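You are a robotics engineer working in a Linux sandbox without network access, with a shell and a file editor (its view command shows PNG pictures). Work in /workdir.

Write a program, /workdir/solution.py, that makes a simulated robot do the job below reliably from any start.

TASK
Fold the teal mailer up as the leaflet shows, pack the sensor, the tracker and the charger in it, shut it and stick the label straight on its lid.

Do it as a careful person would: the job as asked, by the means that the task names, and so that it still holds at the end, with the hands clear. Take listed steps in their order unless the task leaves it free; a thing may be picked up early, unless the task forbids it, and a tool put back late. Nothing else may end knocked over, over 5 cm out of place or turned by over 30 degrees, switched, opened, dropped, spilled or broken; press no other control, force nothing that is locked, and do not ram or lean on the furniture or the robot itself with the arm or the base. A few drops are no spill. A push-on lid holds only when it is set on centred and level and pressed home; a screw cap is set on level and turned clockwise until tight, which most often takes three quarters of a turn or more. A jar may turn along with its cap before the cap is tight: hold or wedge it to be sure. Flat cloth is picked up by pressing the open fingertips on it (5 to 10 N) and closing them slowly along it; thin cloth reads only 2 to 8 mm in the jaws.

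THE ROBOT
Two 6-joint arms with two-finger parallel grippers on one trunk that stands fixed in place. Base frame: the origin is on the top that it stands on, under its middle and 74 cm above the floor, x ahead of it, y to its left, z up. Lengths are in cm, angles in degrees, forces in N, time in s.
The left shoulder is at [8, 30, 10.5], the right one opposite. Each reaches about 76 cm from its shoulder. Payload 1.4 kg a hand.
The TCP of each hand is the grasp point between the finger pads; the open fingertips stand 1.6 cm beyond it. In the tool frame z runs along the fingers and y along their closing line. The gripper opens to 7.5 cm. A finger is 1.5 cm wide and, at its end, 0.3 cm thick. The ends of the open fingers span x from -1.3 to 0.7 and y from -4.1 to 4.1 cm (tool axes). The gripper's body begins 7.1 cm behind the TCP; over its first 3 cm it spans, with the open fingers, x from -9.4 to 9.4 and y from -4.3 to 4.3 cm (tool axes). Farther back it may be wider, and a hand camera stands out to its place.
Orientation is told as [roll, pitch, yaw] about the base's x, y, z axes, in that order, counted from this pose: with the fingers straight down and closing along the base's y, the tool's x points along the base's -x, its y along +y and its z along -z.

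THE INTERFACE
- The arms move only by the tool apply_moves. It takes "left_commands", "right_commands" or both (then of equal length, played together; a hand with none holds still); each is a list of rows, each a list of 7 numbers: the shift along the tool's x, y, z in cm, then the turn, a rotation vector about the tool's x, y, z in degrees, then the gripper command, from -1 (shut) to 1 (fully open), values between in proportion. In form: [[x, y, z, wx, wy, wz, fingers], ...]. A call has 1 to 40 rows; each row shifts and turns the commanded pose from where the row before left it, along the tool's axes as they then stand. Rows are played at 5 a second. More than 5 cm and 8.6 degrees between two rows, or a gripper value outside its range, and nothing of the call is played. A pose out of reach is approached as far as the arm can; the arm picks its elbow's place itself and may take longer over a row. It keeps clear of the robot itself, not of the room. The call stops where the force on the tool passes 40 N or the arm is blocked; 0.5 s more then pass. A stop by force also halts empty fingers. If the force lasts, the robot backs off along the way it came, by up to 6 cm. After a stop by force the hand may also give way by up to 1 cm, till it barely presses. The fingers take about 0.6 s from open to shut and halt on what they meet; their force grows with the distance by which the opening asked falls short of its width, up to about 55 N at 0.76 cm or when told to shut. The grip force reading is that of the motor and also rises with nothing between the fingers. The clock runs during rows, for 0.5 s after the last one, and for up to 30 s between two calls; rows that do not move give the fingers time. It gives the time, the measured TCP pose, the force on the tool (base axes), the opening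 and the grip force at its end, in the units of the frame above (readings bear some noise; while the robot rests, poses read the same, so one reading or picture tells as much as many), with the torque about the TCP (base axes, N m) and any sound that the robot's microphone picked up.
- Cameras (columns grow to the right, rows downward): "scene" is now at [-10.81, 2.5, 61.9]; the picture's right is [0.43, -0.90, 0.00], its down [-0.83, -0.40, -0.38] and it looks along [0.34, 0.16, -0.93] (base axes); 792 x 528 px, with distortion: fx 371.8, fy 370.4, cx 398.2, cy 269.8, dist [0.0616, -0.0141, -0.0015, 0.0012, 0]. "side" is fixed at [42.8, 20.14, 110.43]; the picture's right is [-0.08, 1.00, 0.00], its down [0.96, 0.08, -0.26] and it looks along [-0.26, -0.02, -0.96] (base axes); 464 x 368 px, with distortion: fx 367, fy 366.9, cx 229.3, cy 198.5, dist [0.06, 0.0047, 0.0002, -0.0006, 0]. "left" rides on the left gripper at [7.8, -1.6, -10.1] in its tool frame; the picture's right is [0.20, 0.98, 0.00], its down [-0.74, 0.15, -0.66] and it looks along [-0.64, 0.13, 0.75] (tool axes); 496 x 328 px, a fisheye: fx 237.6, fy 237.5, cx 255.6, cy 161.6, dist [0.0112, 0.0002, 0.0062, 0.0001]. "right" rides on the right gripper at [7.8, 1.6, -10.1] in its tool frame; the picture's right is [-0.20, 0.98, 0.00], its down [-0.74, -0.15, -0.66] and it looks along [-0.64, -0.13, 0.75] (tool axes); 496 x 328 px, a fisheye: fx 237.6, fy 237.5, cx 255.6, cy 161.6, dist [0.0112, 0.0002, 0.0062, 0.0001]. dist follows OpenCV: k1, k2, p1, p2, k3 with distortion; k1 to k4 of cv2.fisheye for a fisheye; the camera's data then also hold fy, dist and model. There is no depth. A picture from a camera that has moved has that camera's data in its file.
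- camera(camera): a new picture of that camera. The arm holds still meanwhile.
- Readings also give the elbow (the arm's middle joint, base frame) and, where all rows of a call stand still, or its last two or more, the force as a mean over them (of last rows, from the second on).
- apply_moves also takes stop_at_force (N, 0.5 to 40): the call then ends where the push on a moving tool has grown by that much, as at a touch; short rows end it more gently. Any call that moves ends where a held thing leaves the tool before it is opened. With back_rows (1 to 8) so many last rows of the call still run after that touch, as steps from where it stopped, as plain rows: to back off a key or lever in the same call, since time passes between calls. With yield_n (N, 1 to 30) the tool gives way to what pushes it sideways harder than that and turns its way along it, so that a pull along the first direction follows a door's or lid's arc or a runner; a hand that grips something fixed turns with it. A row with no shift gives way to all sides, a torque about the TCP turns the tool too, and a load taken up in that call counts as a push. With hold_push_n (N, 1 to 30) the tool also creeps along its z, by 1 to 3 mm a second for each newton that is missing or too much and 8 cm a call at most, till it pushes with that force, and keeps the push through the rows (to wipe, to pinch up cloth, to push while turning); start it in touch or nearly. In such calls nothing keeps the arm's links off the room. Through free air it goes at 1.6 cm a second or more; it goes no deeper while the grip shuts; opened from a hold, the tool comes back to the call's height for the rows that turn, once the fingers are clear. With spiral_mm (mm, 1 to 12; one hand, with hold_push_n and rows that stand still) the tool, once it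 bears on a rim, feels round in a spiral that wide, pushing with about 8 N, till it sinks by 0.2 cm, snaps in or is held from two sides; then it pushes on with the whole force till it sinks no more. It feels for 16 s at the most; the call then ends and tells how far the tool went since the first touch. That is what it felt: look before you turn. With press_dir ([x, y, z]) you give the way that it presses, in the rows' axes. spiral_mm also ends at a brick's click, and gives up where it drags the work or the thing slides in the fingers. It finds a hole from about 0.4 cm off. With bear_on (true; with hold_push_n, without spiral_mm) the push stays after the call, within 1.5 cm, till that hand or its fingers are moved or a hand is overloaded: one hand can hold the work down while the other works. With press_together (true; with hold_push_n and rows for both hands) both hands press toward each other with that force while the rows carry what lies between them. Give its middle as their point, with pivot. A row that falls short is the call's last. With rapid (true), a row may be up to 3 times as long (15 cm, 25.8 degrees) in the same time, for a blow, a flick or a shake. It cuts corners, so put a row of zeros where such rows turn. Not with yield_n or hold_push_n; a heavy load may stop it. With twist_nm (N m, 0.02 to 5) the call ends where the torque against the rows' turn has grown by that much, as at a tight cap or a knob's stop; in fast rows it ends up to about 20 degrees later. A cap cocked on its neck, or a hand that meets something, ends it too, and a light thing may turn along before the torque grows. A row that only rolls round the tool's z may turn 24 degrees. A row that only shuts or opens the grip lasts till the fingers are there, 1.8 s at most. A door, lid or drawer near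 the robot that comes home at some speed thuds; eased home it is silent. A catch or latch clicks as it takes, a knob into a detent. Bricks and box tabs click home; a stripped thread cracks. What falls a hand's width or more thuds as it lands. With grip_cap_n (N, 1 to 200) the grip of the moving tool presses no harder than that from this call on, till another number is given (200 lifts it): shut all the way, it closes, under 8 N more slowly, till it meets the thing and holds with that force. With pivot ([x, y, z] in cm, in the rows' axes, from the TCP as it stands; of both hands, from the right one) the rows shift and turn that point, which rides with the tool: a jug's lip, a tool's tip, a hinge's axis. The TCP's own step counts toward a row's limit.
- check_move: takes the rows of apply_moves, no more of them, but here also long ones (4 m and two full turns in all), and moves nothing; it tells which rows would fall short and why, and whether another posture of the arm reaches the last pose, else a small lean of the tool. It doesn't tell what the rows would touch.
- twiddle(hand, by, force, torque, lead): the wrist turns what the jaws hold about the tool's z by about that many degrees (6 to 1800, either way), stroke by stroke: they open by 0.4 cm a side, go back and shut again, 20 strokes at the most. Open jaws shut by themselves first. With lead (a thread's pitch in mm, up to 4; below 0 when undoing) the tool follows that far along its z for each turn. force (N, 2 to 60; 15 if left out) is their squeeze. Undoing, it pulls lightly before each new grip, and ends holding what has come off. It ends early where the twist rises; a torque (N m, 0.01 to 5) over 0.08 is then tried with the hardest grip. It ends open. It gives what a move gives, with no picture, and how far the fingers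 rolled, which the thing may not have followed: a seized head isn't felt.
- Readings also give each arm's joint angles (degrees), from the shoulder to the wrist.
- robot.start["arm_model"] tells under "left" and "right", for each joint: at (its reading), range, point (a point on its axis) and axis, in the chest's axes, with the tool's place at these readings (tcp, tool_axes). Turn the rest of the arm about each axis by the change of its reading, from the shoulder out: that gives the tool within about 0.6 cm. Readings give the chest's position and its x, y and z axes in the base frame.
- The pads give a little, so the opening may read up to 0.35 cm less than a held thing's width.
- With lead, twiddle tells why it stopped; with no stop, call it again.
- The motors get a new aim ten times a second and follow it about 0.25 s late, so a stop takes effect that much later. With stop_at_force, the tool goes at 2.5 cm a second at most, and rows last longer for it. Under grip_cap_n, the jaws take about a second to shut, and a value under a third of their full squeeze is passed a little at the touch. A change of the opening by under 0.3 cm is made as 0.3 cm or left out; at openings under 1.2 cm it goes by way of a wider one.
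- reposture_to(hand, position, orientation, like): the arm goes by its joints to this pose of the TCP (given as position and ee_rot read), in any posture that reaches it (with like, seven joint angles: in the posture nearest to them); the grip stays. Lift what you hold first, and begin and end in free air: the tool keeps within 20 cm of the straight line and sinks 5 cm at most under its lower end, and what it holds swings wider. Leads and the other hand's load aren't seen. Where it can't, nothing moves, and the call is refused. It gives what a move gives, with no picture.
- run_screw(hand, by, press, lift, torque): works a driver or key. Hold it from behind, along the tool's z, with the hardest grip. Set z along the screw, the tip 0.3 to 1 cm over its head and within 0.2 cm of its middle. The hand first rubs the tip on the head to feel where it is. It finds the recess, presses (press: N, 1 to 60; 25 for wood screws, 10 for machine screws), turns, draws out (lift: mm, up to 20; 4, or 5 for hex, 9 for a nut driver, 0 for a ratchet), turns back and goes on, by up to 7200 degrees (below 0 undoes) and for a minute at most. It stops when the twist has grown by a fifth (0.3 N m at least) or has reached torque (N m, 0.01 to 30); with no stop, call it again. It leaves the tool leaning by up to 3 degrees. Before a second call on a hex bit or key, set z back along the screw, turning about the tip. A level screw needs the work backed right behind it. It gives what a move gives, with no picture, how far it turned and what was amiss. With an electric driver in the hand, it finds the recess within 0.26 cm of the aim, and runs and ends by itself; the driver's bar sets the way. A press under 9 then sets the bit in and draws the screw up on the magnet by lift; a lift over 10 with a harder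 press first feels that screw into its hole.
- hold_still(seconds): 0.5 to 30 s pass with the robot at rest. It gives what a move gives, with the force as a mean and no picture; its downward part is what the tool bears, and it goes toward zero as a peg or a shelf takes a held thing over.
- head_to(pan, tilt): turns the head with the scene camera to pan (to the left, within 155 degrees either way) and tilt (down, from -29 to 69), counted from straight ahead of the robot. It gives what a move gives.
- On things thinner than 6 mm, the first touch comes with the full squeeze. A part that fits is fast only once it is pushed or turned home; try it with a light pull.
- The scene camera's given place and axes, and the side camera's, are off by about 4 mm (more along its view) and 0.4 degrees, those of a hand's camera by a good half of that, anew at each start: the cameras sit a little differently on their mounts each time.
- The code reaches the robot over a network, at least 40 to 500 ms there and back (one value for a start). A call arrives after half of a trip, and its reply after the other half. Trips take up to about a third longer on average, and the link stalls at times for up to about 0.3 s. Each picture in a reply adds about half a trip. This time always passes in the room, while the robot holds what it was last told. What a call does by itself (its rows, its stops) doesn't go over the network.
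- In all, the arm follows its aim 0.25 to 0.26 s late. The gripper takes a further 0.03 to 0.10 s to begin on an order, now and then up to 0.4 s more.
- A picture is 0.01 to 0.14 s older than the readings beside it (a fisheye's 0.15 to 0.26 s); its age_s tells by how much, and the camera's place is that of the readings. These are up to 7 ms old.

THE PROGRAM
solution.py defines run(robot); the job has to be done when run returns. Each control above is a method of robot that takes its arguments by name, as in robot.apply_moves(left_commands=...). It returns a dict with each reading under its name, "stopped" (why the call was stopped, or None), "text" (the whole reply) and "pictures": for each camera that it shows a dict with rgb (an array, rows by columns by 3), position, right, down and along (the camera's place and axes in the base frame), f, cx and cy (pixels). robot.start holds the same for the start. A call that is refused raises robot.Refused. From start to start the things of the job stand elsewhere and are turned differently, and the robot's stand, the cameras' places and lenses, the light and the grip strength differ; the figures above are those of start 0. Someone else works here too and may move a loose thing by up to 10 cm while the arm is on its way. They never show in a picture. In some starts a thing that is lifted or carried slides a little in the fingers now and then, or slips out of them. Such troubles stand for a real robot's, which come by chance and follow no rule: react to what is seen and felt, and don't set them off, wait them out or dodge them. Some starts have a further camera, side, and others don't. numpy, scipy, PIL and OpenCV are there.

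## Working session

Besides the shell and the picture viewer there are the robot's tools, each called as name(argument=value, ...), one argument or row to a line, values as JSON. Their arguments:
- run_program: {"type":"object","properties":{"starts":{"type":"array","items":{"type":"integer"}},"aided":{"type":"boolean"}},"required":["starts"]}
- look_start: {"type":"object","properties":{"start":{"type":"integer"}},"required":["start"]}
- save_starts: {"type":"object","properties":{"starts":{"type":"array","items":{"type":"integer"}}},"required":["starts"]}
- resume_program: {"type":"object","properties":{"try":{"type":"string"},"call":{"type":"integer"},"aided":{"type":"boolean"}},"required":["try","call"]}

Start 0 reads:
clock: 0.0
left_position: [39.8, 29.36, 11.3]
left_ee_rot: [-0.6, 0.5, 0.3]
left_ft_force: [-0.8, 0.2, -0.8]
left_torque: [-0.01, 0.0, 0.01]
left_gripper_width: 7.51
left_gripper_force: 0.0
left_joint angles: [0.6, 25.2, 0.0, 76.6, 78.8, 89.3, 0.9]
left_elbow: [19.2, 29.91, 34.41]
right_position: [39.85, -29.31, 12.17]
right_ee_rot: [0.8, 1.0, -0.5]
right_ft_force: [0.0, 0.3, -0.6]
right_torque: [-0.06, 0.0, 0.02]
right_gripper_width: 7.51
right_gripper_force: 0.0
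right_joint angles: [0.6, 25.8, 0.0, 73.8, 81.4, 89.2, 1.1]
right_elbow: [19.5, -29.9, 34.3]
chest position: [0.01, -0.01, 10.5]
chest axes: [[1.0, 0.0, 0.0], [0.0, 1.0, 0.0], [0.0, 0.0, 1.0]]
head pan, tilt: [25.7, 67.8]
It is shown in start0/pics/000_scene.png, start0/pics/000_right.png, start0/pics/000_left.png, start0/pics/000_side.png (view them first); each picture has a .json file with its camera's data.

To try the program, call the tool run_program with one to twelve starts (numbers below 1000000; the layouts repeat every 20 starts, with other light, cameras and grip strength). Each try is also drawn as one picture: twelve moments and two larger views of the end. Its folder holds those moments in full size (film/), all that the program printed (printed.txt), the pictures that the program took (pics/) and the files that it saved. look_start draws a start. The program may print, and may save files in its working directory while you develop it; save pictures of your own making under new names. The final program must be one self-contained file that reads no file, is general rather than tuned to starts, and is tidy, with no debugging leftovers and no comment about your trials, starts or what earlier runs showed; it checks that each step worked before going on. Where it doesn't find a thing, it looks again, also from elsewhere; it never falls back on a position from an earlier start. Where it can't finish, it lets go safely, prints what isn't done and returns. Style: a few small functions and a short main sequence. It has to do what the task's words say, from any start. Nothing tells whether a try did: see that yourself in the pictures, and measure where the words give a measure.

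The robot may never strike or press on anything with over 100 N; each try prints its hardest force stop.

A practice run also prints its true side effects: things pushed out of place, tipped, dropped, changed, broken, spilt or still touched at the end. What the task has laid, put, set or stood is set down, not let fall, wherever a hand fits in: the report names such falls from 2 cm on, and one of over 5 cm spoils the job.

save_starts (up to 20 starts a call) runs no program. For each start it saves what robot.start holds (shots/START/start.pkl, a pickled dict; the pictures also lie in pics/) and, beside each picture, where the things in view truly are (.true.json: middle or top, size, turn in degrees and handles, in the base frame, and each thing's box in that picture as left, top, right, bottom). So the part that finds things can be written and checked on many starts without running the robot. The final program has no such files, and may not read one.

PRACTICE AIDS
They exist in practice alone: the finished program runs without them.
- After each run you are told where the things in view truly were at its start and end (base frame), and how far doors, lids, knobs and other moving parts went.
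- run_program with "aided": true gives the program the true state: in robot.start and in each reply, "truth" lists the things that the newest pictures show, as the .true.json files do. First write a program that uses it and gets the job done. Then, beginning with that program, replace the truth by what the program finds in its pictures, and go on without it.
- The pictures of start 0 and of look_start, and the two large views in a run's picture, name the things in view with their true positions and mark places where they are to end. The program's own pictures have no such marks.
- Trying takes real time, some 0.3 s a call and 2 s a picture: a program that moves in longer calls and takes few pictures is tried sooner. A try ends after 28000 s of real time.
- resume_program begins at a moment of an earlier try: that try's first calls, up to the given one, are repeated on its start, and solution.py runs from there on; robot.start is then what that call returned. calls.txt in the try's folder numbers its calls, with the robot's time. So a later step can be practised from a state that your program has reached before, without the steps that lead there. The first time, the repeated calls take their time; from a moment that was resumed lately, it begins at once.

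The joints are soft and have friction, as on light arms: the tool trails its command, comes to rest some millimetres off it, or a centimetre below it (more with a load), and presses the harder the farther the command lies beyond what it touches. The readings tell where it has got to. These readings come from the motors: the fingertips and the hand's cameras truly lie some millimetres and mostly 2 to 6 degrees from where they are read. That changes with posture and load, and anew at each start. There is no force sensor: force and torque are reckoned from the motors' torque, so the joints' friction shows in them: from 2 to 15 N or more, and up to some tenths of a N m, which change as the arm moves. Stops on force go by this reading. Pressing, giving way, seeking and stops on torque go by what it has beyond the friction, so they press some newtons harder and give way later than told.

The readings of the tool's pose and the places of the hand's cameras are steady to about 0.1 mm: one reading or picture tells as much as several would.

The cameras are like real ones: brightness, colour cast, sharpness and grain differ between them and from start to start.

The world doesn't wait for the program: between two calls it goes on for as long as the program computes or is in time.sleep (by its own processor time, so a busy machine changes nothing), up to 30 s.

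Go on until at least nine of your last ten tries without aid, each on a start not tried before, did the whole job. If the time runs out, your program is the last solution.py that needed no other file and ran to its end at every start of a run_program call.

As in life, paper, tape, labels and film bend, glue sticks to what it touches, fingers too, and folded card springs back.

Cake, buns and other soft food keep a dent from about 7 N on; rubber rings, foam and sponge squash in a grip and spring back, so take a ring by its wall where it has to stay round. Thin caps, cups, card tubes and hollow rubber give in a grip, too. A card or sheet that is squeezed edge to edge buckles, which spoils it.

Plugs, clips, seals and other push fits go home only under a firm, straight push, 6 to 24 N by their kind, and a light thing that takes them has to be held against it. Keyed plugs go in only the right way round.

```bash
cd /workdir; ls -laR . | head -50; nproc; free -g; python3 -c "import cv2, numpy, scipy; print(cv2.__version__, numpy.__version__, scipy.__version__)"; python3 --version
```

```text
.:
total 16
drwxr-xr-x  4 agent agent 4096 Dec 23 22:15 .
drwxr-xr-x 22 root  root  4096 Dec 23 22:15 ..
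drwxr-xr-x  2 agent agent 4096 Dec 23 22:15 pics
drwxr-xr-x  3 agent agent 4096 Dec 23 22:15 start0

./pics:
total 8
drwxr-xr-x 2 agent agent 4096 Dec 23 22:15 .
drwxr-xr-x 4 agent agent 4096 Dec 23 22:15 ..

./start0:
total 12
drwxr-xr-x 3 agent agent 4096 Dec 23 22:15 .
drwxr-xr-x 4 agent agent 4096 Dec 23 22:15 ..
drwxr-xr-x 2 agent agent 4096 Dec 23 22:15 pics

./start0/pics:
total 1260
drwxr-xr-x 2 agent agent   4096 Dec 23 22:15 .
drwxr-xr-x 3 agent agent   4096 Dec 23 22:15 ..
-rw-r--r-- 1 agent agent    268 Jan  1  1970 000_left.json
-rw-r--r-- 1 agent agent 213454 Jan  1  1970 000_left.png
-rw-r--r-- 1 agent agent    269 Jan  1  1970 000_right.json
-rw-r--r-- 1 agent agent 237452 Jan  1  1970 000_right.png
-rw-r--r-- 1 agent agent    272 Jan  1  1970 000_scene.json
-rw-r--r-- 1 agent agent 536518 Jan  1  1970 000_scene.png
-rw-r--r-- 1 agent agent    269 Jan  1  1970 000_side.json
-rw-r--r-- 1 agent agent 274067 Jan  1  1970 000_side.png
2
               total        used        free      shared  buff/cache   available
Mem:               3           0           3           0           0           3
Swap:              0           0           0
4.12.0 2.3.5 1.16.1
Python 3.13.15
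```

View /workdir/start0/pics/000_scene.png

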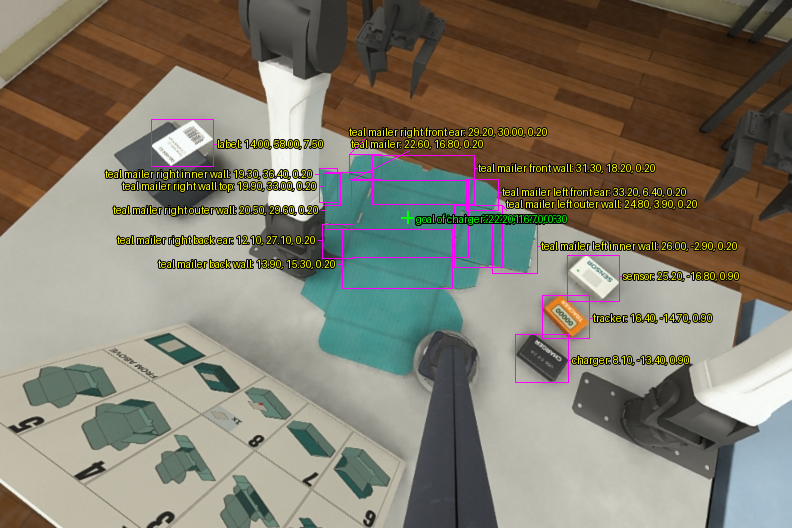

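View /workdir/start0/pics/000_right.png

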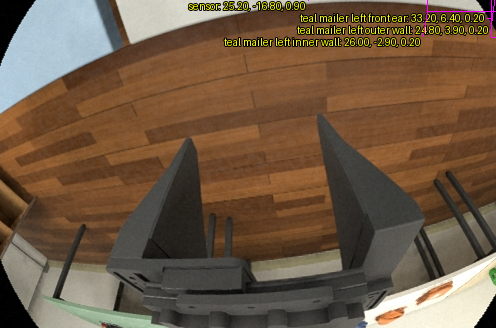

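View /workdir/start0/pics/000_left.png

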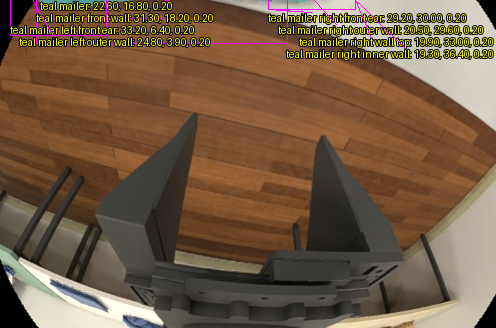

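View /workdir/start0/pics/000_side.png

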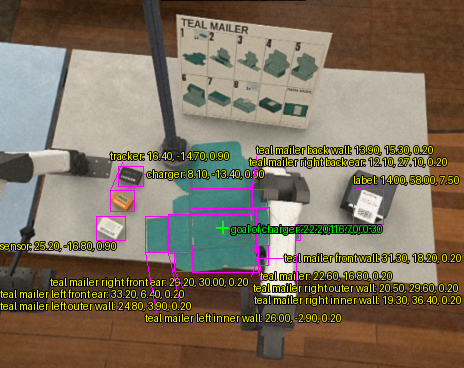

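save_starts(
  starts=[0,1,2,3,4,5,6,7,8,9,10,11,12,13,14,15,16,17,18,19],
)

```text
shots/0: start.pkl, pics/000_scene.true.json, pics/000_right.true.json, pics/000_left.true.json, pics/000_side.true.json
shots/1: start.pkl, pics/000_scene.true.json, pics/000_right.true.json, pics/000_left.true.json, pics/000_side.true.json
shots/2: start.pkl, pics/000_scene.true.json, pics/000_right.true.json, pics/000_left.true.json, pics/000_side.true.json
shots/3: start.pkl, pics/000_scene.true.json, pics/000_right.true.json, pics/000_left.true.json, pics/000_side.true.json
shots/4: start.pkl, pics/000_scene.true.json, pics/000_right.true.json, pics/000_left.true.json, pics/000_side.true.json
shots/5: start.pkl, pics/000_scene.true.json, pics/000_right.true.json, pics/000_left.true.json, pics/000_side.true.json
shots/6: start.pkl, pics/000_scene.true.json, pics/000_right.true.json, pics/000_left.true.json, pics/000_side.true.json
shots/7: start.pkl, pics/000_scene.true.json, pics/000_right.true.json, pics/000_left.true.json, pics/000_side.true.json
shots/8: start.pkl, pics/000_scene.true.json, pics/000_right.true.json, pics/000_left.true.json, pics/000_side.true.json
shots/9: start.pkl, pics/000_scene.true.json, pics/000_right.true.json, pics/000_left.true.json, pics/000_side.true.json
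shots/10: start.pkl, pics/000_scene.true.json, pics/000_right.true.json, pics/000_left.true.json, pics/000_side.true.json
shots/11: start.pkl, pics/000_scene.true.json, pics/000_right.true.json, pics/000_left.true.json, pics/000_side.true.json
shots/12: start.pkl, pics/000_scene.true.json, pics/000_right.true.json, pics/000_left.true.json, pics/000_side.true.json
shots/13: start.pkl, pics/000_scene.true.json, pics/000_right.true.json, pics/000_left.true.json, pics/000_side.true.json
shots/14: start.pkl, pics/000_scene.true.json, pics/000_right.true.json, pics/000_left.true.json, pics/000_side.true.json
shots/15: start.pkl, pics/000_scene.true.json, pics/000_right.true.json, pics/000_left.true.json, pics/000_side.true.json
shots/16: start.pkl, pics/000_scene.true.json, pics/000_right.true.json, pics/000_left.true.json, pics/000_side.true.json
shots/17: start.pkl, pics/000_scene.true.json, pics/000_right.true.json, pics/000_left.true.json, pics/000_side.true.json
shots/18: start.pkl, pics/000_scene.true.json, pics/000_right.true.json, pics/000_left.true.json, pics/000_side.true.json
shots/19: start.pkl, pics/000_scene.true.json, pics/000_right.true.json, pics/000_left.true.json, pics/000_side.true.json
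```

```bash
cd /workdir; cat start0/pics/*.json
```

```text
{"position": [32.19, 27.83, 21.53], "right": [-0.2083, 0.978, -0.0095], "down": [0.7436, 0.1647, 0.648], "along": [0.6354, 0.1279, -0.7615], "f": 237.6, "cx": 255.6, "cy": 161.6, "fy": 237.5, "dist": [0.0112, 0.0002, 0.0062, 0.0001], "model": "fisheye", "age_s": 0.19}{"position": [32.24, -27.82, 22.42], "right": [0.2119, 0.9772, 0.01], "down": [0.7483, -0.1689, 0.6416], "along": [0.6287, -0.1284, -0.767], "f": 237.6, "cx": 255.6, "cy": 161.6, "fy": 237.5, "dist": [0.0112, 0.0002, 0.0062, 0.0001], "model": "fisheye", "age_s": 0.186}{"position": [-10.81, 2.5, 61.9], "right": [0.4342, -0.9008, 0.0], "down": [-0.8339, -0.4019, -0.3783], "along": [0.3408, 0.1642, -0.9257], "f": 371.8, "cx": 398.2, "cy": 269.8, "fy": 370.4, "dist": [0.0616, -0.0141, -0.0015, 0.0012, 0], "model": "radial", "age_s": 0.088}{"position": [42.8, 20.14, 110.43], "right": [-0.0808, 0.9967, 0.0], "down": [0.9616, 0.078, -0.2631], "along": [-0.2622, -0.0213, -0.9648], "f": 367.0, "cx": 229.3, "cy": 198.5, "fy": 366.9, "dist": [0.06, 0.0047, 0.0002, -0.0006, 0], "model": "radial", "age_s": 0.09}
```

```bash
cd /workdir; ls -la shots/0 shots/0/pics; cat shots/0/pics/000_scene.true.json; echo; cat shots/0/pics/000_side.true.json; echo; python3 -c "
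import pickle
s=pickle.load(open('shots/0/start.pkl','rb'))
for k,v in s.items():
    if k!='pictures': print(k,':',v)
for k,v in s['pictures'].items(): print(k,{a:(b if a!='rgb' else b.shape) for a,b in v.items()})
"
```

```text
shots/0:
total 2696
drwxr-xr-x  3 agent agent    4096 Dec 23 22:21 .
drwxr-xr-x 22 agent agent    4096 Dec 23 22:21 ..
drwxr-xr-x  2 agent agent    4096 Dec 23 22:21 pics
-rw-r--r--  1 agent agent 2748395 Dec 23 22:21 start.pkl

shots/0/pics:
total 1268
drwxr-xr-x 2 agent agent   4096 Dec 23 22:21 .
drwxr-xr-x 3 agent agent   4096 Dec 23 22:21 ..
-rw-r--r-- 1 agent agent    268 Jan  1  1970 000_left.json
-rw-r--r-- 1 agent agent 208328 Jan  1  1970 000_left.png
-rw-r--r-- 1 agent agent   2943 Jan  1  1970 000_left.true.json
-rw-r--r-- 1 agent agent    269 Jan  1  1970 000_right.json
-rw-r--r-- 1 agent agent 244825 Jan  1  1970 000_right.png
-rw-r--r-- 1 agent agent   2829 Jan  1  1970 000_right.true.json
-rw-r--r-- 1 agent agent    272 Jan  1  1970 000_scene.json
-rw-r--r-- 1 agent agent 529859 Jan  1  1970 000_scene.png
-rw-r--r-- 1 agent agent   3151 Jan  1  1970 000_scene.true.json
-rw-r--r-- 1 agent agent    269 Jan  1  1970 000_side.json
-rw-r--r-- 1 agent agent 266393 Jan  1  1970 000_side.png
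-rw-r--r-- 1 agent agent   3121 Jan  1  1970 000_side.true.json
{"time_s": 0.0, "things": [{"name": "teal mailer", "centre": [22.6, 16.8, 0.2], "size": [19.6, 11.3, 0.3], "yaw": 100.0, "tilt": 0, "foot_top_z": [0.0, 0.3], "box": [351, 180, 468, 257]}, {"name": "sensor", "centre": [25.2, -16.8, 0.9], "size": [7.0, 4.5, 1.8], "yaw": 68.0, "tilt": 0, "foot_top_z": [0.0, 1.8], "box": [567, 255, 619, 301]}, {"name": "teal mailer inside", "top": [22.2, 16.7, 0.3], "size": [15.2, 8.6], "yaw": 100.0}, {"name": "tracker", "centre": [16.4, -14.7, 0.9], "size": [6.2, 4.0, 1.7], "yaw": 64.0, "tilt": 0, "foot_top_z": [0.0, 1.7], "box": [542, 295, 589, 338]}, {"name": "charger", "centre": [8.1, -13.4, 0.9], "size": [6.6, 4.4, 1.8], "yaw": 76.0, "tilt": 0, "foot_top_z": [0.0, 1.8], "box": [515, 334, 568, 382]}, {"name": "label", "centre": [14.0, 58.0, 7.5], "size": [6.0, 8.5, 0.0], "yaw": 71.0, "tilt": 0, "foot_top_z": [7.4, 7.6], "box": [151, 119, 213, 166]}, {"name": "teal mailer right front ear", "centre": [29.2, 30.0, 0.2], "handles": [[28.5, 31.9, 0.2]], "moves": "turns", "axis": [0.99, 0.17, 0.0], "pivot": [29.8, 27.6, 0.2], "now": -0.0, "shut_open": [90.0, 0.0], "box": [349, 154, 381, 179]}, {"name": "teal mailer front wall", "centre": [31.3, 18.2, 0.2], "moves": "turns", "axis": [0.17, -0.99, 0.0], "pivot": [28.2, 17.7, 0.2], "now": 0.0, "shut_open": [90.0, 0.0], "box": [372, 155, 474, 204]}, {"name": "teal mailer right outer wall", "centre": [20.5, 29.6, 0.2], "moves": "turns", "axis": [0.99, 0.17, 0.0], "pivot": [21.0, 26.4, 0.2], "now": -0.0, "shut_open": [90.0, 0.0], "box": [325, 172, 371, 229]}, {"name": "teal mailer right wall top", "centre": [19.9, 33.0, 0.2], "moves": "turns", "axis": [0.99, 0.17, 0.0], "pivot": [20.0, 32.7, 0.2], "now": 0.0, "shut_open": [90.0, 0.0], "box":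 [323, 173, 340, 205]}, {"name": "teal mailer right inner wall", "centre": [19.3, 36.4, 0.2], "handles": [[18.9, 38.7, 0.2]], "moves": "turns", "axis": [0.99, 0.17, 0.0], "pivot": [19.8, 33.3, 0.2], "now": 0.0, "shut_open": [90.0, 0.0], "box": [319, 168, 337, 202]}, {"name": "teal mailer left front ear", "centre": [33.2, 6.4, 0.2], "handles": [[33.1, 4.4, 0.2]], "moves": "turns", "axis": [-0.99, -0.17, 0.0], "pivot": [33.0, 8.9, 0.2], "now": -0.0, "shut_open": [90.0, 0.0], "box": [466, 179, 498, 210]}, {"name": "teal mailer right back ear", "centre": [12.1, 27.1, 0.2], "handles": [[12.2, 29.1, 0.2]], "moves": "turns", "axis": [0.99, 0.17, 0.0], "pivot": [12.3, 24.6, 0.2], "now": 0.0, "shut_open": [90.0, 0.0], "box": [322, 224, 353, 258]}, {"name": "teal mailer back wall", "centre": [13.9, 15.3, 0.2], "moves": "turns", "axis": [-0.17, 0.99, 0.0], "pivot": [17.1, 15.8, 0.2], "now": -0.0, "shut_open": [90.0, 0.0], "box": [342, 229, 452, 288]}, {"name": "teal mailer left outer wall", "centre": [24.8, 3.9, 0.2], "moves": "turns", "axis": [-0.99, -0.17, 0.0], "pivot": [24.3, 7.1, 0.2], "now": -0.0, "shut_open": [90.0, 0.0], "box": [454, 205, 502, 267]}, {"name": "teal mailer left inner wall", "centre": [26.0, -2.9, 0.2], "handles": [[26.4, -5.2, 0.2]], "moves": "turns", "axis": [-0.99, -0.17, 0.0], "pivot": [25.4, 0.2, 0.2], "now": 0.0, "shut_open": [90.0, 0.0], "box": [492, 215, 537, 273]}]}
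{"time_s": 0.0, "things": [{"name": "teal mailer", "centre": [22.6, 16.8, 0.2], "size": [19.6, 11.3, 0.3], "yaw": 100.0, "tilt": 0, "foot_top_z": [0.0, 0.3], "box": [189, 208, 256, 251]}, {"name": "sensor", "centre": [25.2, -16.8, 0.9], "size": [7.0, 4.5, 1.8], "yaw": 68.0, "tilt": 0, "foot_top_z": [0.0, 1.8], "box": [96, 216, 125, 240]}, {"name": "teal mailer inside", "top": [22.2, 16.7, 0.3], "size": [15.2, 8.6], "yaw": 100.0}, {"name": "tracker", "centre": [16.4, -14.7, 0.9], "size": [6.2, 4.0, 1.7], "yaw": 64.0, "tilt": 0, "foot_top_z": [0.0, 1.7], "box": [110, 190, 134, 211]}, {"name": "charger", "centre": [8.1, -13.4, 0.9], "size": [6.6, 4.4, 1.8], "yaw": 76.0, "tilt": 0, "foot_top_z": [0.0, 1.8], "box": [118, 166, 143, 186]}, {"name": "label", "centre": [14.0, 58.0, 7.5], "size": [6.0, 8.5, 0.0], "yaw": 71.0, "tilt": 0, "foot_top_z": [7.4, 7.6], "box": [353, 189, 383, 224]}, {"name": "teal mailer right front ear", "centre": [29.2, 30.0, 0.2], "handles": [[28.5, 31.9, 0.2]], "moves": "turns", "axis": [0.99, 0.17, 0.0], "pivot": [29.8, 27.6, 0.2], "now": -0.0, "shut_open": [90.0, 0.0], "box": [255, 245, 268, 265]}, {"name": "teal mailer front wall", "centre": [31.3, 18.2, 0.2], "moves": "turns", "axis": [0.17, -0.99, 0.0], "pivot": [28.2, 17.7, 0.2], "now": 0.0, "shut_open": [90.0, 0.0], "box": [192, 245, 258, 272]}, {"name": "teal mailer right outer wall", "centre": [20.5, 29.6, 0.2], "moves": "turns", "axis": [0.99, 0.17, 0.0], "pivot": [21.0, 26.4, 0.2], "now": -0.0, "shut_open": [90.0, 0.0], "box": [253, 207, 269, 245]}, {"name": "teal mailer right wall top", "centre": [19.9, 33.0, 0.2], "moves": "turns", "axis": [0.99, 0.17, 0.0], "pivot": [20.0, 32.7, 0.2], "now": 0.0, "shut_open": [90.0, 0.0]}, {"name": "teal mailer right inner wall", "centre": [19.3, 36.4, 0.2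], "handles": [[18.9, 38.7, 0.2]], "moves": "turns", "axis": [0.99, 0.17, 0.0], "pivot": [19.8, 33.3, 0.2], "now": 0.0, "shut_open": [90.0, 0.0], "box": [295, 224, 300, 240]}, {"name": "teal mailer left front ear", "centre": [33.2, 6.4, 0.2], "handles": [[33.1, 4.4, 0.2]], "moves": "turns", "axis": [-0.99, -0.17, 0.0], "pivot": [33.0, 8.9, 0.2], "now": -0.0, "shut_open": [90.0, 0.0], "box": [174, 251, 193, 271]}, {"name": "teal mailer right back ear", "centre": [12.1, 27.1, 0.2], "handles": [[12.2, 29.1, 0.2]], "moves": "turns", "axis": [0.99, 0.17, 0.0], "pivot": [12.3, 24.6, 0.2], "now": 0.0, "shut_open": [90.0, 0.0], "box": [249, 189, 267, 208]}, {"name": "teal mailer back wall", "centre": [13.9, 15.3, 0.2], "moves": "turns", "axis": [-0.17, 0.99, 0.0], "pivot": [17.1, 15.8, 0.2], "now": -0.0, "shut_open": [90.0, 0.0], "box": [189, 188, 252, 214]}, {"name": "teal mailer left outer wall", "centre": [24.8, 3.9, 0.2], "moves": "turns", "axis": [-0.99, -0.17, 0.0], "pivot": [24.3, 7.1, 0.2], "now": -0.0, "shut_open": [90.0, 0.0], "box": [168, 214, 191, 253]}, {"name": "teal mailer left inner wall", "centre": [26.0, -2.9, 0.2], "handles": [[26.4, -5.2, 0.2]], "moves": "turns", "axis": [-0.99, -0.17, 0.0], "pivot": [25.4, 0.2, 0.2], "now": 0.0, "shut_open": [90.0, 0.0], "box": [145, 216, 168, 252]}]}
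stopped : None
text : clock: 0.0
left_position: [39.8, 29.36, 11.3]
left_ee_rot: [-0.6, 0.5, 0.3]
left_ft_force: [-0.8, 0.2, -0.8]
left_torque: [-0.01, 0.0, 0.01]
left_gripper_width: 7.51
left_gripper_force: 0.0
left_joint angles: [0.6, 25.2, 0.0, 76.6, 78.8, 89.3, 0.9]
left_elbow: [19.2, 29.91, 34.41]
right_position: [39.85, -29.31, 12.17]
right_ee_rot: [0.8, 1.0, -0.5]
right_ft_force: [0.0, 0.3, -0.6]
right_torque: [-0.06, 0.0, 0.02]
right_gripper_width: 7.51
right_gripper_force: 0.0
right_joint angles: [0.6, 25.8, 0.0, 73.8, 81.4, 89.2, 1.1]
right_elbow: [19.5, -29.9, 34.3]
chest position: [0.01, -0.01, 10.5]
chest axes: [[1.0, 0.0, 0.0], [0.0, 1.0, 0.0], [0.0, 0.0, 1.0]]
head pan, tilt: [25.7, 67.8]
clock : 0.0
left_position : [39.8, 29.36, 11.3]
left_ee_rot : [-0.6, 0.5, 0.3]
left_ft_force : [-0.8, 0.2, -0.8]
left_torque : [-0.01, 0.0, 0.01]
left_gripper_width : 7.51
left_gripper_force : 0.0
left_joint angles : [0.6, 25.2, 0.0, 76.6, 78.8, 89.3, 0.9]
left_elbow : [19.2, 29.91, 34.41]
right_position : [39.85, -29.31, 12.17]
right_ee_rot : [0.8, 1.0, -0.5]
right_ft_force : [0.0, 0.3, -0.6]
right_torque : [-0.06, 0.0, 0.02]
right_gripper_width : 7.51
right_gripper_force : 0.0
right_joint angles : [0.6, 25.8, 0.0, 73.8, 81.4, 89.2, 1.1]
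right_elbow : [19.5, -29.9, 34.3]
chest position : [0.01, -0.01, 10.5]
chest axes : [[1.0, 0.0, 0.0], [0.0, 1.0, 0.0], [0.0, 0.0, 1.0]]
head pan, tilt : [25.7, 67.8]
arm_model : {'left': {'at': [0.63, 25.17, 0.0, 76.59, 78.77, 89.34, 0.91], 'range': [[-148.0, 173.0], [-88.0, 118.0], [0.0, 0.0], [2.0, 175.0], [-88.0, 88.0], [2.0, 178.0], [-118.0, 118.0]], 'point': [[6.0, 30.0, -4.09], [8.0, 29.98, 0.0], [8.0, 29.98, 0.0], [19.23, 29.85, 23.9], [44.43, 29.57, 24.78], [48.32, 29.53, 17.34], [44.33, 29.54, 13.85]], 'axis': [[0.0, 0.0, -1.0], [0.011, 0.9999, 0.0], [0.0, 0.0, 0.0], [0.011, 0.9999, 0.0], [0.011, 0.9999, 0.0], [0.9999, -0.011, -0.0091], [0.0093, 0.0114, 0.9999]], 'slides': [False, False, False, False, False, False, False], 'tcp': [39.81, 29.37, 0.79], 'tool_axes': [[-0.9999, -0.0049, 0.0093], [-0.005, 0.9999, -0.0113], [-0.0093, -0.0114, -0.9999]]}, 'right': {'at': [0.59, 25.81, 0.0, 73.75, 81.42, 89.17, 1.13], 'range': [[-148.0, 173.0], [-88.0, 118.0], [0.0, 0.0], [2.0, 175.0], [-88.0, 88.0], [2.0, 178.0], [-118.0, 118.0]], 'point': [[6.0, -30.0, -4.09], [8.0, -29.98, 0.0], [8.0, -29.98, 0.0], [19.49, -29.86, 23.77], [44.65, -29.6, 25.62], [48.47, -29.56, 18.15], [44.46, -29.55, 14.69]], 'axis': [[0.0, 0.0, 1.0], [-0.0103, 0.9999, 0.0], [0.0, 0.0, 0.0], [-0.0103, 0.9999, 0.0], [-0.0103, 0.9999, 0.0], [-0.9998, -0.0103, 0.0171], [-0.0172, 0.0143, -0.9998]], 'slides': [False, False, False, False, False, False, False], 'tcp': [39.84, -29.32, 1.67], 'tool_axes': [[-0.9998, 0.0095, 0.0174], [0.0097, 0.9999, 0.0141], [-0.0172, 0.0143, -0.9998]]}}
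scene {'position': array([-10.81,   2.5 ,  61.9 ]), 'right': array([ 0.4342, -0.9008,  0.    ]), 'down': array([-0.8339, -0.4019, -0.3783]), 'along': array([ 0.3408,  0.1642, -0.9257]), 'f': 371.8, 'cx': 398.2, 'cy': 269.8, 'fy': 370.4, 'dist': array([ 0.0616, -0.0141, -0.0015,  0.0012,  0.    ]), 'model': 'radial', 'age_s': 0.088, 'rgb': (528, 792, 3)}
right {'position': array([ 32.24, -27.82,  22.42]), 'right': array([0.2119, 0.9772, 0.01  ]), 'down': array([ 0.7483, -0.1689,  0.6416]), 'along': array([ 0.6287, -0.1284, -0.767 ]), 'f': 237.6, 'cx': 255.6, 'cy': 161.6, 'fy': 237.5, 'dist': array([0.0112, 0.0002, 0.0062, 0.0001]), 'model': 'fisheye', 'age_s': 0.186, 'rgb': (328, 496, 3)}
left {'position': array([32.19, 27.83, 21.53]), 'right': array([-0.2083,  0.978 , -0.0095]), 'down': array([0.7436, 0.1647, 0.648 ]), 'along': array([ 0.6354,  0.1279, -0.7615]), 'f': 237.6, 'cx': 255.6, 'cy': 161.6, 'fy': 237.5, 'dist': array([0.0112, 0.0002, 0.0062, 0.0001]), 'model': 'fisheye', 'age_s': 0.19, 'rgb': (328, 496, 3)}
side {'position': array([ 42.8 ,  20.14, 110.43]), 'right': array([-0.0808,  0.9967,  0.    ]), 'down': array([ 0.9616,  0.078 , -0.2631]), 'along': array([-0.2622, -0.0213, -0.9648]), 'f': 367.0, 'cx': 229.3, 'cy': 198.5, 'fy': 366.9, 'dist': array([ 0.06  ,  0.0047,  0.0002, -0.0006,  0.    ]), 'model': 'radial', 'age_s': 0.09, 'rgb': (368, 464, 3)}
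```

View /workdir/shots/0/pics/000_scene.png

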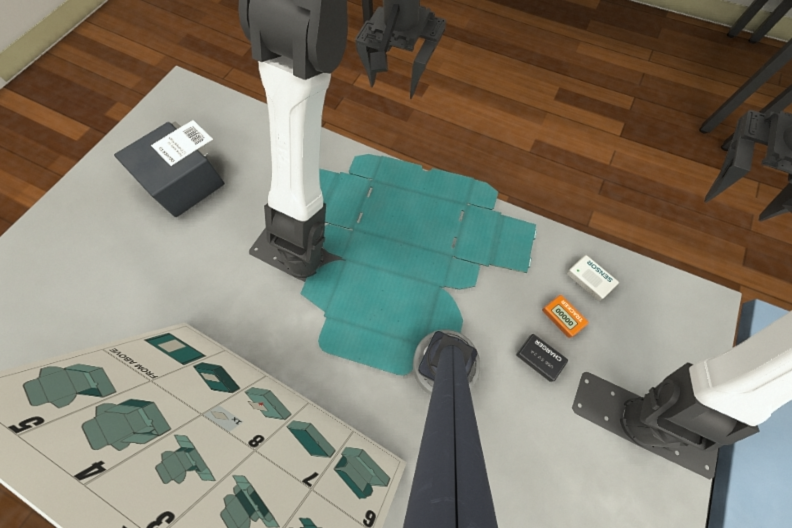

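```bash
cd /workdir; mkdir -p dev view; cat > dev/montage.py <<'E'
import sys, cv2, numpy as np
def montage(files, out, cols=3, scale=1.0, crop=None):
    ims=[]
    for f in files:
        im=cv2.imread(f) if isinstance(f,str) else f
        if crop: im=im[crop[1]:crop[3],crop[0]:crop[2]]
        im=cv2.resize(im,None,fx=scale,fy=scale,interpolation=cv2.INTER_CUBIC if scale>1 else cv2.INTER_AREA)
        if isinstance(f,str): cv2.putText(im,'/'.join(f.split('/')[-3:]).replace('/pics',''),(4,14),0,0.45,(0,255,255),1)
        ims.append(im)
    h=max(i.shape[0] for i in ims); w=max(i.shape[1] for i in ims)
    rows=(len(ims)+cols-1)//cols
    M=np.zeros((rows*h,cols*w,3),np.uint8)
    for k,i in enumerate(ims):
        r,c=divmod(k,cols); M[r*h:r*h+i.shape[0],c*w:c*w+i.shape[1]]=i
    cv2.imwrite(out,M)
if __name__=='__main__':
    montage(sys.argv[4:],sys.argv[1],int(sys.argv[2]),float(sys.argv[3]))
E
python3 dev/montage.py view/m1.png 3 0.8 $(for i in 1 2 3 4 5 6 7 8 9; do echo shots/$i/pics/000_scene.png; done)
python3 - <<'E'
import json,pickle
for i in range(20):
    s=pickle.load(open(f'shots/{i}/start.pkl','rb'))
    T={}
    for c in ['scene','side','left','right']:
        try:
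            for t in json.load(open(f'shots/{i}/pics/000_{c}.true.json'))['things']: T[t['name']]=t
        except FileNotFoundError: pass
    print(i,list(s['pictures']),s['head pan, tilt'],s['pictures']['scene']['position'],s['left_position'],s['right_position'],s['chest position'])
    for n in T:
        if 'size' in T[n]: print('    ',n,T[n].get('centre',T[n].get('top')),T[n]['size'],T[n]['yaw'])
E
```

```text
0 ['scene', 'right', 'left', 'side'] [25.7, 67.8] [-10.81   2.5   61.9 ] [39.8, 29.36, 11.3] [39.85, -29.31, 12.17] [0.01, -0.01, 10.5]
     teal mailer [22.6, 16.8, 0.2] [19.6, 11.3, 0.3] 100.0
     sensor [25.2, -16.8, 0.9] [7.0, 4.5, 1.8] 68.0
     teal mailer inside [22.2, 16.7, 0.3] [15.2, 8.6] 100.0
     tracker [16.4, -14.7, 0.9] [6.2, 4.0, 1.7] 64.0
     charger [8.1, -13.4, 0.9] [6.6, 4.4, 1.8] 76.0
     label [14.0, 58.0, 7.5] [6.0, 8.5, 0.0] 71.0
1 ['scene', 'right', 'left', 'side'] [26.9, 63.1] [-10.33   2.87  62.39] [39.77, 29.38, 11.56] [39.8, -29.33, 12.31] [-0.02, -0.02, 10.5]
     teal mailer [21.6, 13.9, 0.2] [19.6, 11.3, 0.3] 114.0
     sensor [26.7, -15.4, 0.9] [7.0, 4.5, 1.8] 102.0
     teal mailer inside [21.2, 13.8, 0.3] [15.2, 8.6] 114.0
     tracker [13.2, -17.1, 0.9] [6.2, 4.0, 1.7] 92.0
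     charger [6.2, -15.3, 0.9] [6.6, 4.4, 1.8] 102.0
     label [9.0, 60.7, 7.5] [6.0, 8.5, 0.0] 99.0
2 ['scene', 'right', 'left', 'side'] [27.2, 65.9] [-10.66   2.75  62.09] [39.85, 29.25, 11.17] [39.85, -29.34, 12.09] [-0.01, 0.01, 10.5]
     teal mailer [19.9, 12.6, 0.2] [19.6, 11.3, 0.3] 69.0
     sensor [22.1, -22.8, 0.9] [7.0, 4.5, 1.8] 82.0
     teal mailer inside [19.5, 12.7, 0.3] [15.2, 8.6] 69.0
     tracker [14.3, -18.1, 0.9] [6.2, 4.0, 1.7] 56.0
     charger [1.8, -13.3, 0.9] [6.6, 4.4, 1.8] 132.0
     label [11.5, 49.9, 7.5] [6.0, 8.5, 0.0] 62.0
3 ['scene', 'right', 'left', 'side'] [36.5, 66.3] [-11.21   3.54  62.05] [39.8, 29.38, 11.29] [39.86, -29.46, 12.13] [0.01, 0.01, 10.5]
     teal mailer [23.0, 18.9, 0.2] [19.6, 11.3, 0.3] 84.0
     sensor [24.0, -12.9, 0.9] [7.0, 4.5, 1.8] 67.0
     teal mailer inside [22.6, 19.0, 0.3] [15.2, 8.6] 84.0
     tracker [11.5, -12.6, 0.9] [6.2, 4.0, 1.7] 77.0
     charger [2.4, -13.5, 0.9] [6.6, 4.4, 1.8] 102.0
     label [4.3, 49.1, 7.5] [6.0, 8.5, 0.0] 64.0
4 ['scene', 'right', 'left', 'side'] [42.6, 64.9] [-11.49   4.16  62.19] [39.82, 29.34, 11.47] [39.85, -29.31, 12.25] [0.01, -0.01, 10.5]
     teal mailer [22.8, 17.2, 0.2] [19.6, 11.3, 0.3] 83.0
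     sensor [26.7, -13.6, 0.9] [7.0, 4.5, 1.8] 115.0
     teal mailer inside [22.4, 17.3, 0.3] [15.2, 8.6] 83.0
     tracker [13.5, -13.5, 0.9] [6.2, 4.0, 1.7] 80.0
     charger [4.4, -9.0, 0.9] [6.6, 4.4, 1.8] 90.0
     label [-1.4, 56.8, 7.5] [6.0, 8.5, 0.0] 100.0
5 ['scene', 'right', 'left', 'side'] [29.0, 68.8] [-11.07   2.73  61.81] [39.78, 29.29, 11.29] [39.79, -29.37, 12.12] [-0.02, 0.01, 10.49]
     teal mailer [20.9, 21.1, 0.2] [19.6, 11.3, 0.3] 89.0
     sensor [22.9, -8.3, 0.9] [7.0, 4.5, 1.8] 99.0
     teal mailer inside [20.5, 21.1, 0.3] [15.2, 8.6] 89.0
     tracker [13.7, -9.1, 0.9] [6.2, 4.0, 1.7] 117.0
     charger [3.3, -13.0, 0.9] [6.6, 4.4, 1.8] 123.0
     label [5.5, 50.1, 7.5] [6.0, 8.5, 0.0] 108.0
6 ['scene', 'right', 'left', 'side'] [30.6, 68.8] [-11.14   2.87  61.8 ] [39.86, 29.29, 11.37] [39.82, -29.44, 12.18] [-0.0, -0.0, 10.5]
     teal mailer [23.1, 20.3, 0.2] [19.6, 11.3, 0.3] 111.0
     sensor [22.5, -16.7, 0.9] [7.0, 4.5, 1.8] 109.0
     teal mailer inside [22.7, 20.2, 0.3] [15.2, 8.6] 111.0
     tracker [13.1, -9.2, 0.9] [6.2, 4.0, 1.7] 58.0
     charger [4.2, -13.1, 0.9] [6.6, 4.4, 1.8] 77.0
     label [13.8, 54.4, 7.5] [6.0, 8.5, 0.0] 126.0
7 ['scene', 'right', 'left', 'side'] [34.9, 68.4] [-11.34   3.25  61.84] [39.69, 29.32, 11.55] [39.78, -29.41, 12.33] [-0.01, 0.0, 10.5]
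     teal mailer [17.1, 16.6, 0.2] [19.6, 11.3, 0.3] 87.0
     sensor [26.5, -7.6, 0.9] [7.0, 4.5, 1.8] 92.0
     teal mailer inside [16.7, 16.6, 0.3] [15.2, 8.6] 87.0
     tracker [15.0, -15.1, 0.9] [6.2, 4.0, 1.7] 79.0
     charger [0.7, -12.3, 0.9] [6.6, 4.4, 1.8] 131.0
     label [10.2, 59.8, 7.5] [6.0, 8.5, 0.0] 126.0
8 ['scene', 'right', 'left', 'side'] [24.9, 62.0] [-10.12   2.74  62.52] [39.8, 29.25, 11.34] [39.81, -29.41, 12.18] [0.01, -0.0, 10.51]
     teal mailer [24.9, 21.1, 0.2] [19.6, 11.3, 0.3] 95.0
     sensor [23.3, -8.0, 0.9] [7.0, 4.5, 1.8] 101.0
     teal mailer inside [24.5, 21.0, 0.3] [15.2, 8.6] 95.0
     tracker [14.2, -15.3, 0.9] [6.2, 4.0, 1.7] 48.0
     charger [13.4, -0.5, 0.9] [6.6, 4.4, 1.8] 131.0
     label [3.2, 50.4, 7.5] [6.0, 8.5, 0.0] 85.0
9 ['scene', 'right', 'left', 'side'] [22.2, 68.8] [-10.78   2.13  61.8 ] [39.9, 29.31, 11.26] [39.78, -29.38, 12.15] [0.01, -0.0, 10.5]
     teal mailer [20.6, 16.5, 0.2] [19.6, 11.3, 0.3] 113.0
     sensor [27.3, -13.9, 0.9] [7.0, 4.5, 1.8] 128.0
     teal mailer inside [20.3, 16.4, 0.3] [15.2, 8.6] 113.0
     tracker [17.7, -15.9, 0.9] [6.2, 4.0, 1.7] 77.0
     charger [3.1, -14.0, 0.9] [6.6, 4.4, 1.8] 117.0
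     label [16.9, 51.1, 7.5] [6.0, 8.5, 0.0] 88.0
     label feeder [12.8, 51.3, 3.8] [12.0, 11.8, 7.5] 88.0
10 ['scene', 'right', 'left', 'side'] [31.7, 64.3] [-10.72   3.26  62.26] [39.81, 29.29, 11.33] [39.83, -29.38, 12.17] [-0.01, 0.0, 10.51]
     teal mailer [23.6, 23.1, 0.2] [19.6, 11.3, 0.3] 96.0
     sensor [23.2, -17.6, 0.9] [7.0, 4.5, 1.8] 116.0
     teal mailer inside [23.2, 23.0, 0.3] [15.2, 8.6] 96.0
     tracker [14.3, -10.1, 0.9] [6.2, 4.0, 1.7] 104.0
     charger [3.5, -11.0, 0.9] [6.6, 4.4, 1.8] 114.0
     label [2.0, 48.1, 7.5] [6.0, 8.5, 0.0] 85.0
11 ['scene', 'right', 'left', 'side'] [19.0, 68.8] [-10.67   1.83  61.8 ] [39.46, 29.35, 11.76] [39.81, -29.42, 12.13] [-0.0, -0.01, 10.49]
     teal mailer [25.8, 9.1, 0.2] [19.6, 11.3, 0.3] 92.0
     sensor [24.7, -21.1, 0.9] [7.0, 4.5, 1.8] 88.0
     teal mailer inside [25.4, 9.1, 0.3] [15.2, 8.6] 92.0
     tracker [13.4, -19.8, 0.9] [6.2, 4.0, 1.7] 118.0
     charger [1.3, -14.4, 0.9] [6.6, 4.4, 1.8] 87.0
     label [13.2, 53.2, 7.5] [6.0, 8.5, 0.0] 119.0
12 ['scene', 'right', 'left', 'side'] [19.3, 68.5] [-10.65   1.87  61.83] [39.83, 29.39, 11.35] [39.84, -29.43, 12.14] [-0.0, -0.01, 10.49]
     teal mailer [21.9, 18.1, 0.2] [19.6, 11.3, 0.3] 119.0
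     sensor [22.1, -15.2, 0.9] [7.0, 4.5, 1.8] 74.0
     teal mailer inside [21.6, 17.9, 0.3] [15.2, 8.6] 119.0
     tracker [13.0, -16.4, 0.9] [6.2, 4.0, 1.7] 87.0
     charger [3.3, -10.4, 0.9] [6.6, 4.4, 1.8] 64.0
     label [14.9, 51.8, 7.5] [6.0, 8.5, 0.0] 59.0
13 ['scene', 'right', 'left', 'side'] [37.7, 64.7] [-11.13   3.77  62.22] [39.75, 29.39, 11.32] [39.86, -29.4, 12.12] [-0.0, 0.0, 10.5]
     teal mailer [22.9, 23.3, 0.2] [19.6, 11.3, 0.3] 99.0
     sensor [13.6, -3.0, 0.9] [7.0, 4.5, 1.8] 76.0
     teal mailer inside [22.5, 23.2, 0.3] [15.2, 8.6] 99.0
     tracker [19.8, -13.6, 0.9] [6.2, 4.0, 1.7] 101.0
     charger [5.4, -13.5, 0.9] [6.6, 4.4, 1.8] 108.0
     label [9.3, 58.4, 7.5] [6.0, 8.5, 0.0] 89.0
14 ['scene', 'right', 'left', 'side'] [20.8, 68.8] [-10.73   2.    61.8 ] [39.85, 29.39, 11.64] [39.75, -29.27, 12.35] [0.01, 0.0, 10.49]
     teal mailer [23.5, 13.0, 0.2] [19.6, 11.3, 0.3] 101.0
     sensor [26.9, -18.1, 0.9] [7.0, 4.5, 1.8] 127.0
     teal mailer inside [23.1, 12.9, 0.3] [15.2, 8.6] 101.0
     tracker [17.2, -13.2, 0.9] [6.2, 4.0, 1.7] 103.0
     charger [7.6, -14.6, 0.9] [6.6, 4.4, 1.8] 119.0
     label [3.7, 45.2, 7.5] [6.0, 8.5, 0.0] 58.0
15 ['scene', 'right', 'left', 'side'] [24.1, 58.7] [-9.73  2.82 62.9 ] [39.8, 29.32, 11.34] [39.76, -29.43, 12.22] [-0.01, 0.0, 10.48]
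     teal mailer [19.3, 23.1, 0.2] [19.6, 11.3, 0.3] 102.0
     sensor [24.6, -13.9, 0.9] [7.0, 4.5, 1.8] 71.0
     teal mailer inside [18.9, 23.0, 0.3] [15.2, 8.6] 102.0
     tracker [15.6, -9.8, 0.9] [6.2, 4.0, 1.7] 90.0
     charger [7.4, -7.8, 0.9] [6.6, 4.4, 1.8] 101.0
     label [7.7, 57.5, 7.5] [6.0, 8.5, 0.0] 51.0
16 ['scene', 'right', 'left', 'side'] [30.6, 68.8] [-11.15   2.87  61.8 ] [39.77, 29.37, 11.31] [39.77, -29.31, 12.16] [-0.0, -0.0, 10.51]
     teal mailer [24.6, 16.6, 0.2] [19.6, 11.3, 0.3] 85.0
     sensor [26.8, -14.4, 0.9] [7.0, 4.5, 1.8] 126.0
     teal mailer inside [24.2, 16.7, 0.3] [15.2, 8.6] 85.0
     tracker [16.7, -15.7, 0.9] [6.2, 4.0, 1.7] 87.0
     charger [7.0, -9.6, 0.9] [6.6, 4.4, 1.8] 128.0
     label [-0.7, 49.0, 7.5] [6.0, 8.5, 0.0] 57.0
17 ['scene', 'right', 'left', 'side'] [20.7, 68.8] [-10.72   2.    61.81] [39.76, 29.35, 11.47] [39.87, -29.39, 12.24] [0.0, -0.0, 10.5]
     teal mailer [21.2, 16.1, 0.2] [19.6, 11.3, 0.3] 100.0
     sensor [28.4, -13.7, 0.9] [7.0, 4.5, 1.8] 85.0
     teal mailer inside [20.8, 16.0, 0.3] [15.2, 8.6] 100.0
     tracker [12.0, -10.0, 0.9] [6.2, 4.0, 1.7] 80.0
     charger [4.0, -14.8, 0.9] [6.6, 4.4, 1.8] 74.0
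     label [9.1, 49.6, 7.5] [6.0, 8.5, 0.0] 72.0
18 ['scene', 'right', 'left', 'side'] [39.3, 68.8] [-11.64   3.57  61.81] [39.85, 29.27, 11.29] [39.85, -29.34, 12.13] [0.01, 0.01, 10.49]
     teal mailer [21.7, 17.7, 0.2] [19.6, 11.3, 0.3] 119.0
     sensor [27.8, -10.9, 0.9] [7.0, 4.5, 1.8] 96.0
     teal mailer inside [21.4, 17.5, 0.3] [15.2, 8.6] 119.0
     tracker [20.3, -13.6, 0.9] [6.2, 4.0, 1.7] 99.0
     charger [3.3, -13.9, 0.9] [6.6, 4.4, 1.8] 69.0
     label [19.6, 56.1, 7.5] [6.0, 8.5, 0.0] 70.0
19 ['scene', 'right', 'left', 'side'] [22.2, 60.9] [-9.87  2.49 62.64] [39.77, 29.39, 11.28] [39.83, -29.38, 12.1] [-0.0, 0.01, 10.51]
     teal mailer [21.4, 17.8, 0.2] [19.6, 11.3, 0.3] 63.0
     sensor [22.4, -6.0, 0.9] [7.0, 4.5, 1.8] 99.0
     teal mailer inside [21.0, 17.9, 0.3] [15.2, 8.6] 63.0
     tracker [24.0, -15.1, 0.9] [6.2, 4.0, 1.7] 115.0
     charger [7.7, -10.0, 0.9] [6.6, 4.4, 1.8] 86.0
     label [8.6, 51.9, 7.5] [6.0, 8.5, 0.0] 65.0
```

View /workdir/view/m1.png

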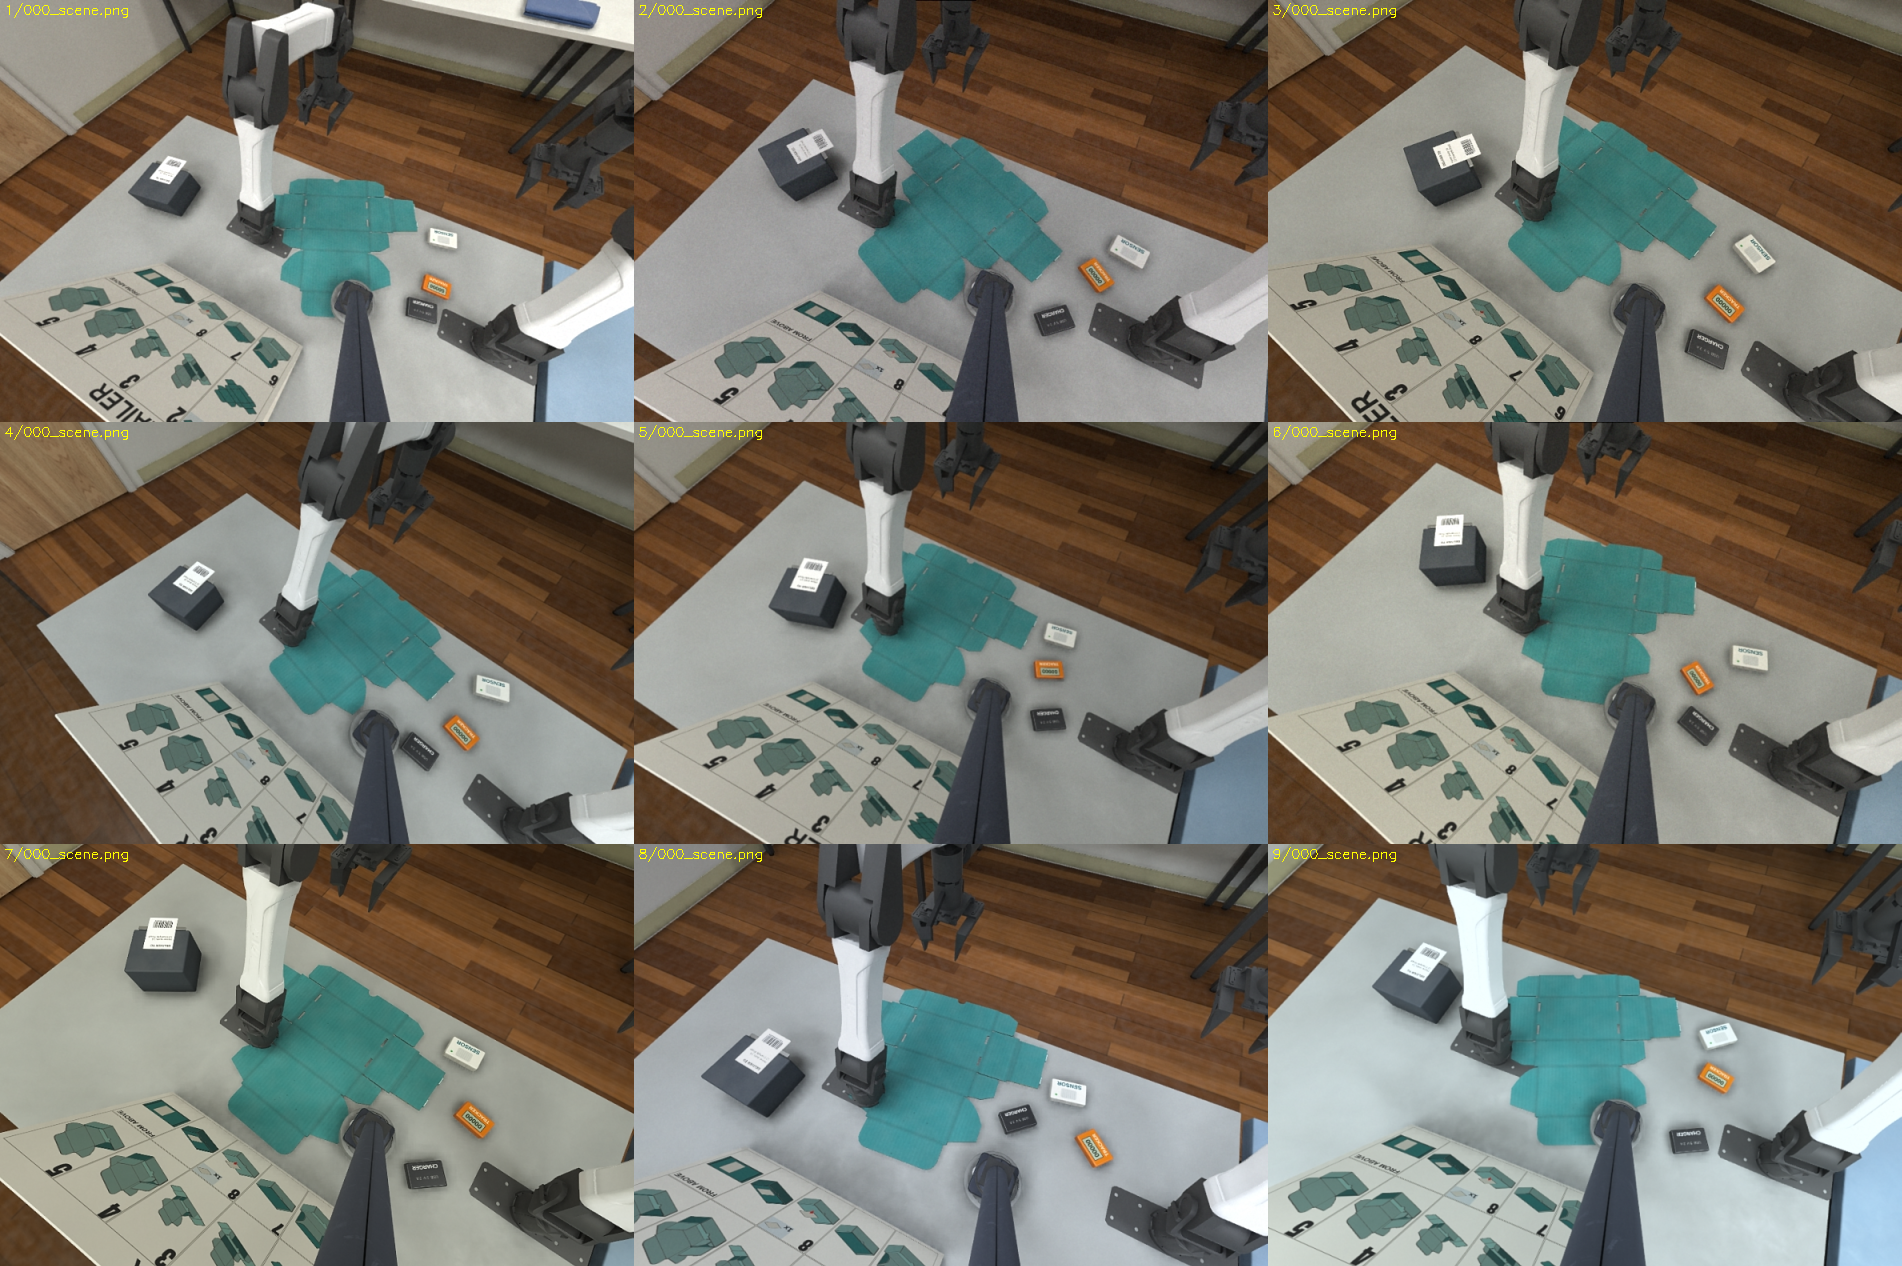

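```bash
cd /workdir; cat > solution.py <<'E'
import numpy as np
def run(robot):
    print([a for a in dir(robot) if not a.startswith('_')])
    for pan,tilt in [(120,45),(150,50),(100,60),(0,69),(60,69),(-40,69)]:
        r=robot.head_to(pan=pan,tilt=tilt)
        print(r['text']); print(list(r['pictures']))
    r=robot.camera(camera='scene')
    print(r.keys())
    print(r['text'])
    print(r.get('truth'))
E
python3 dev/montage.py view/m2.png 3 0.8 $(for i in 10 11 12 13 14 15 16 17 18 19; do echo shots/$i/pics/000_scene.png; done)
```

```text
(no output)
```

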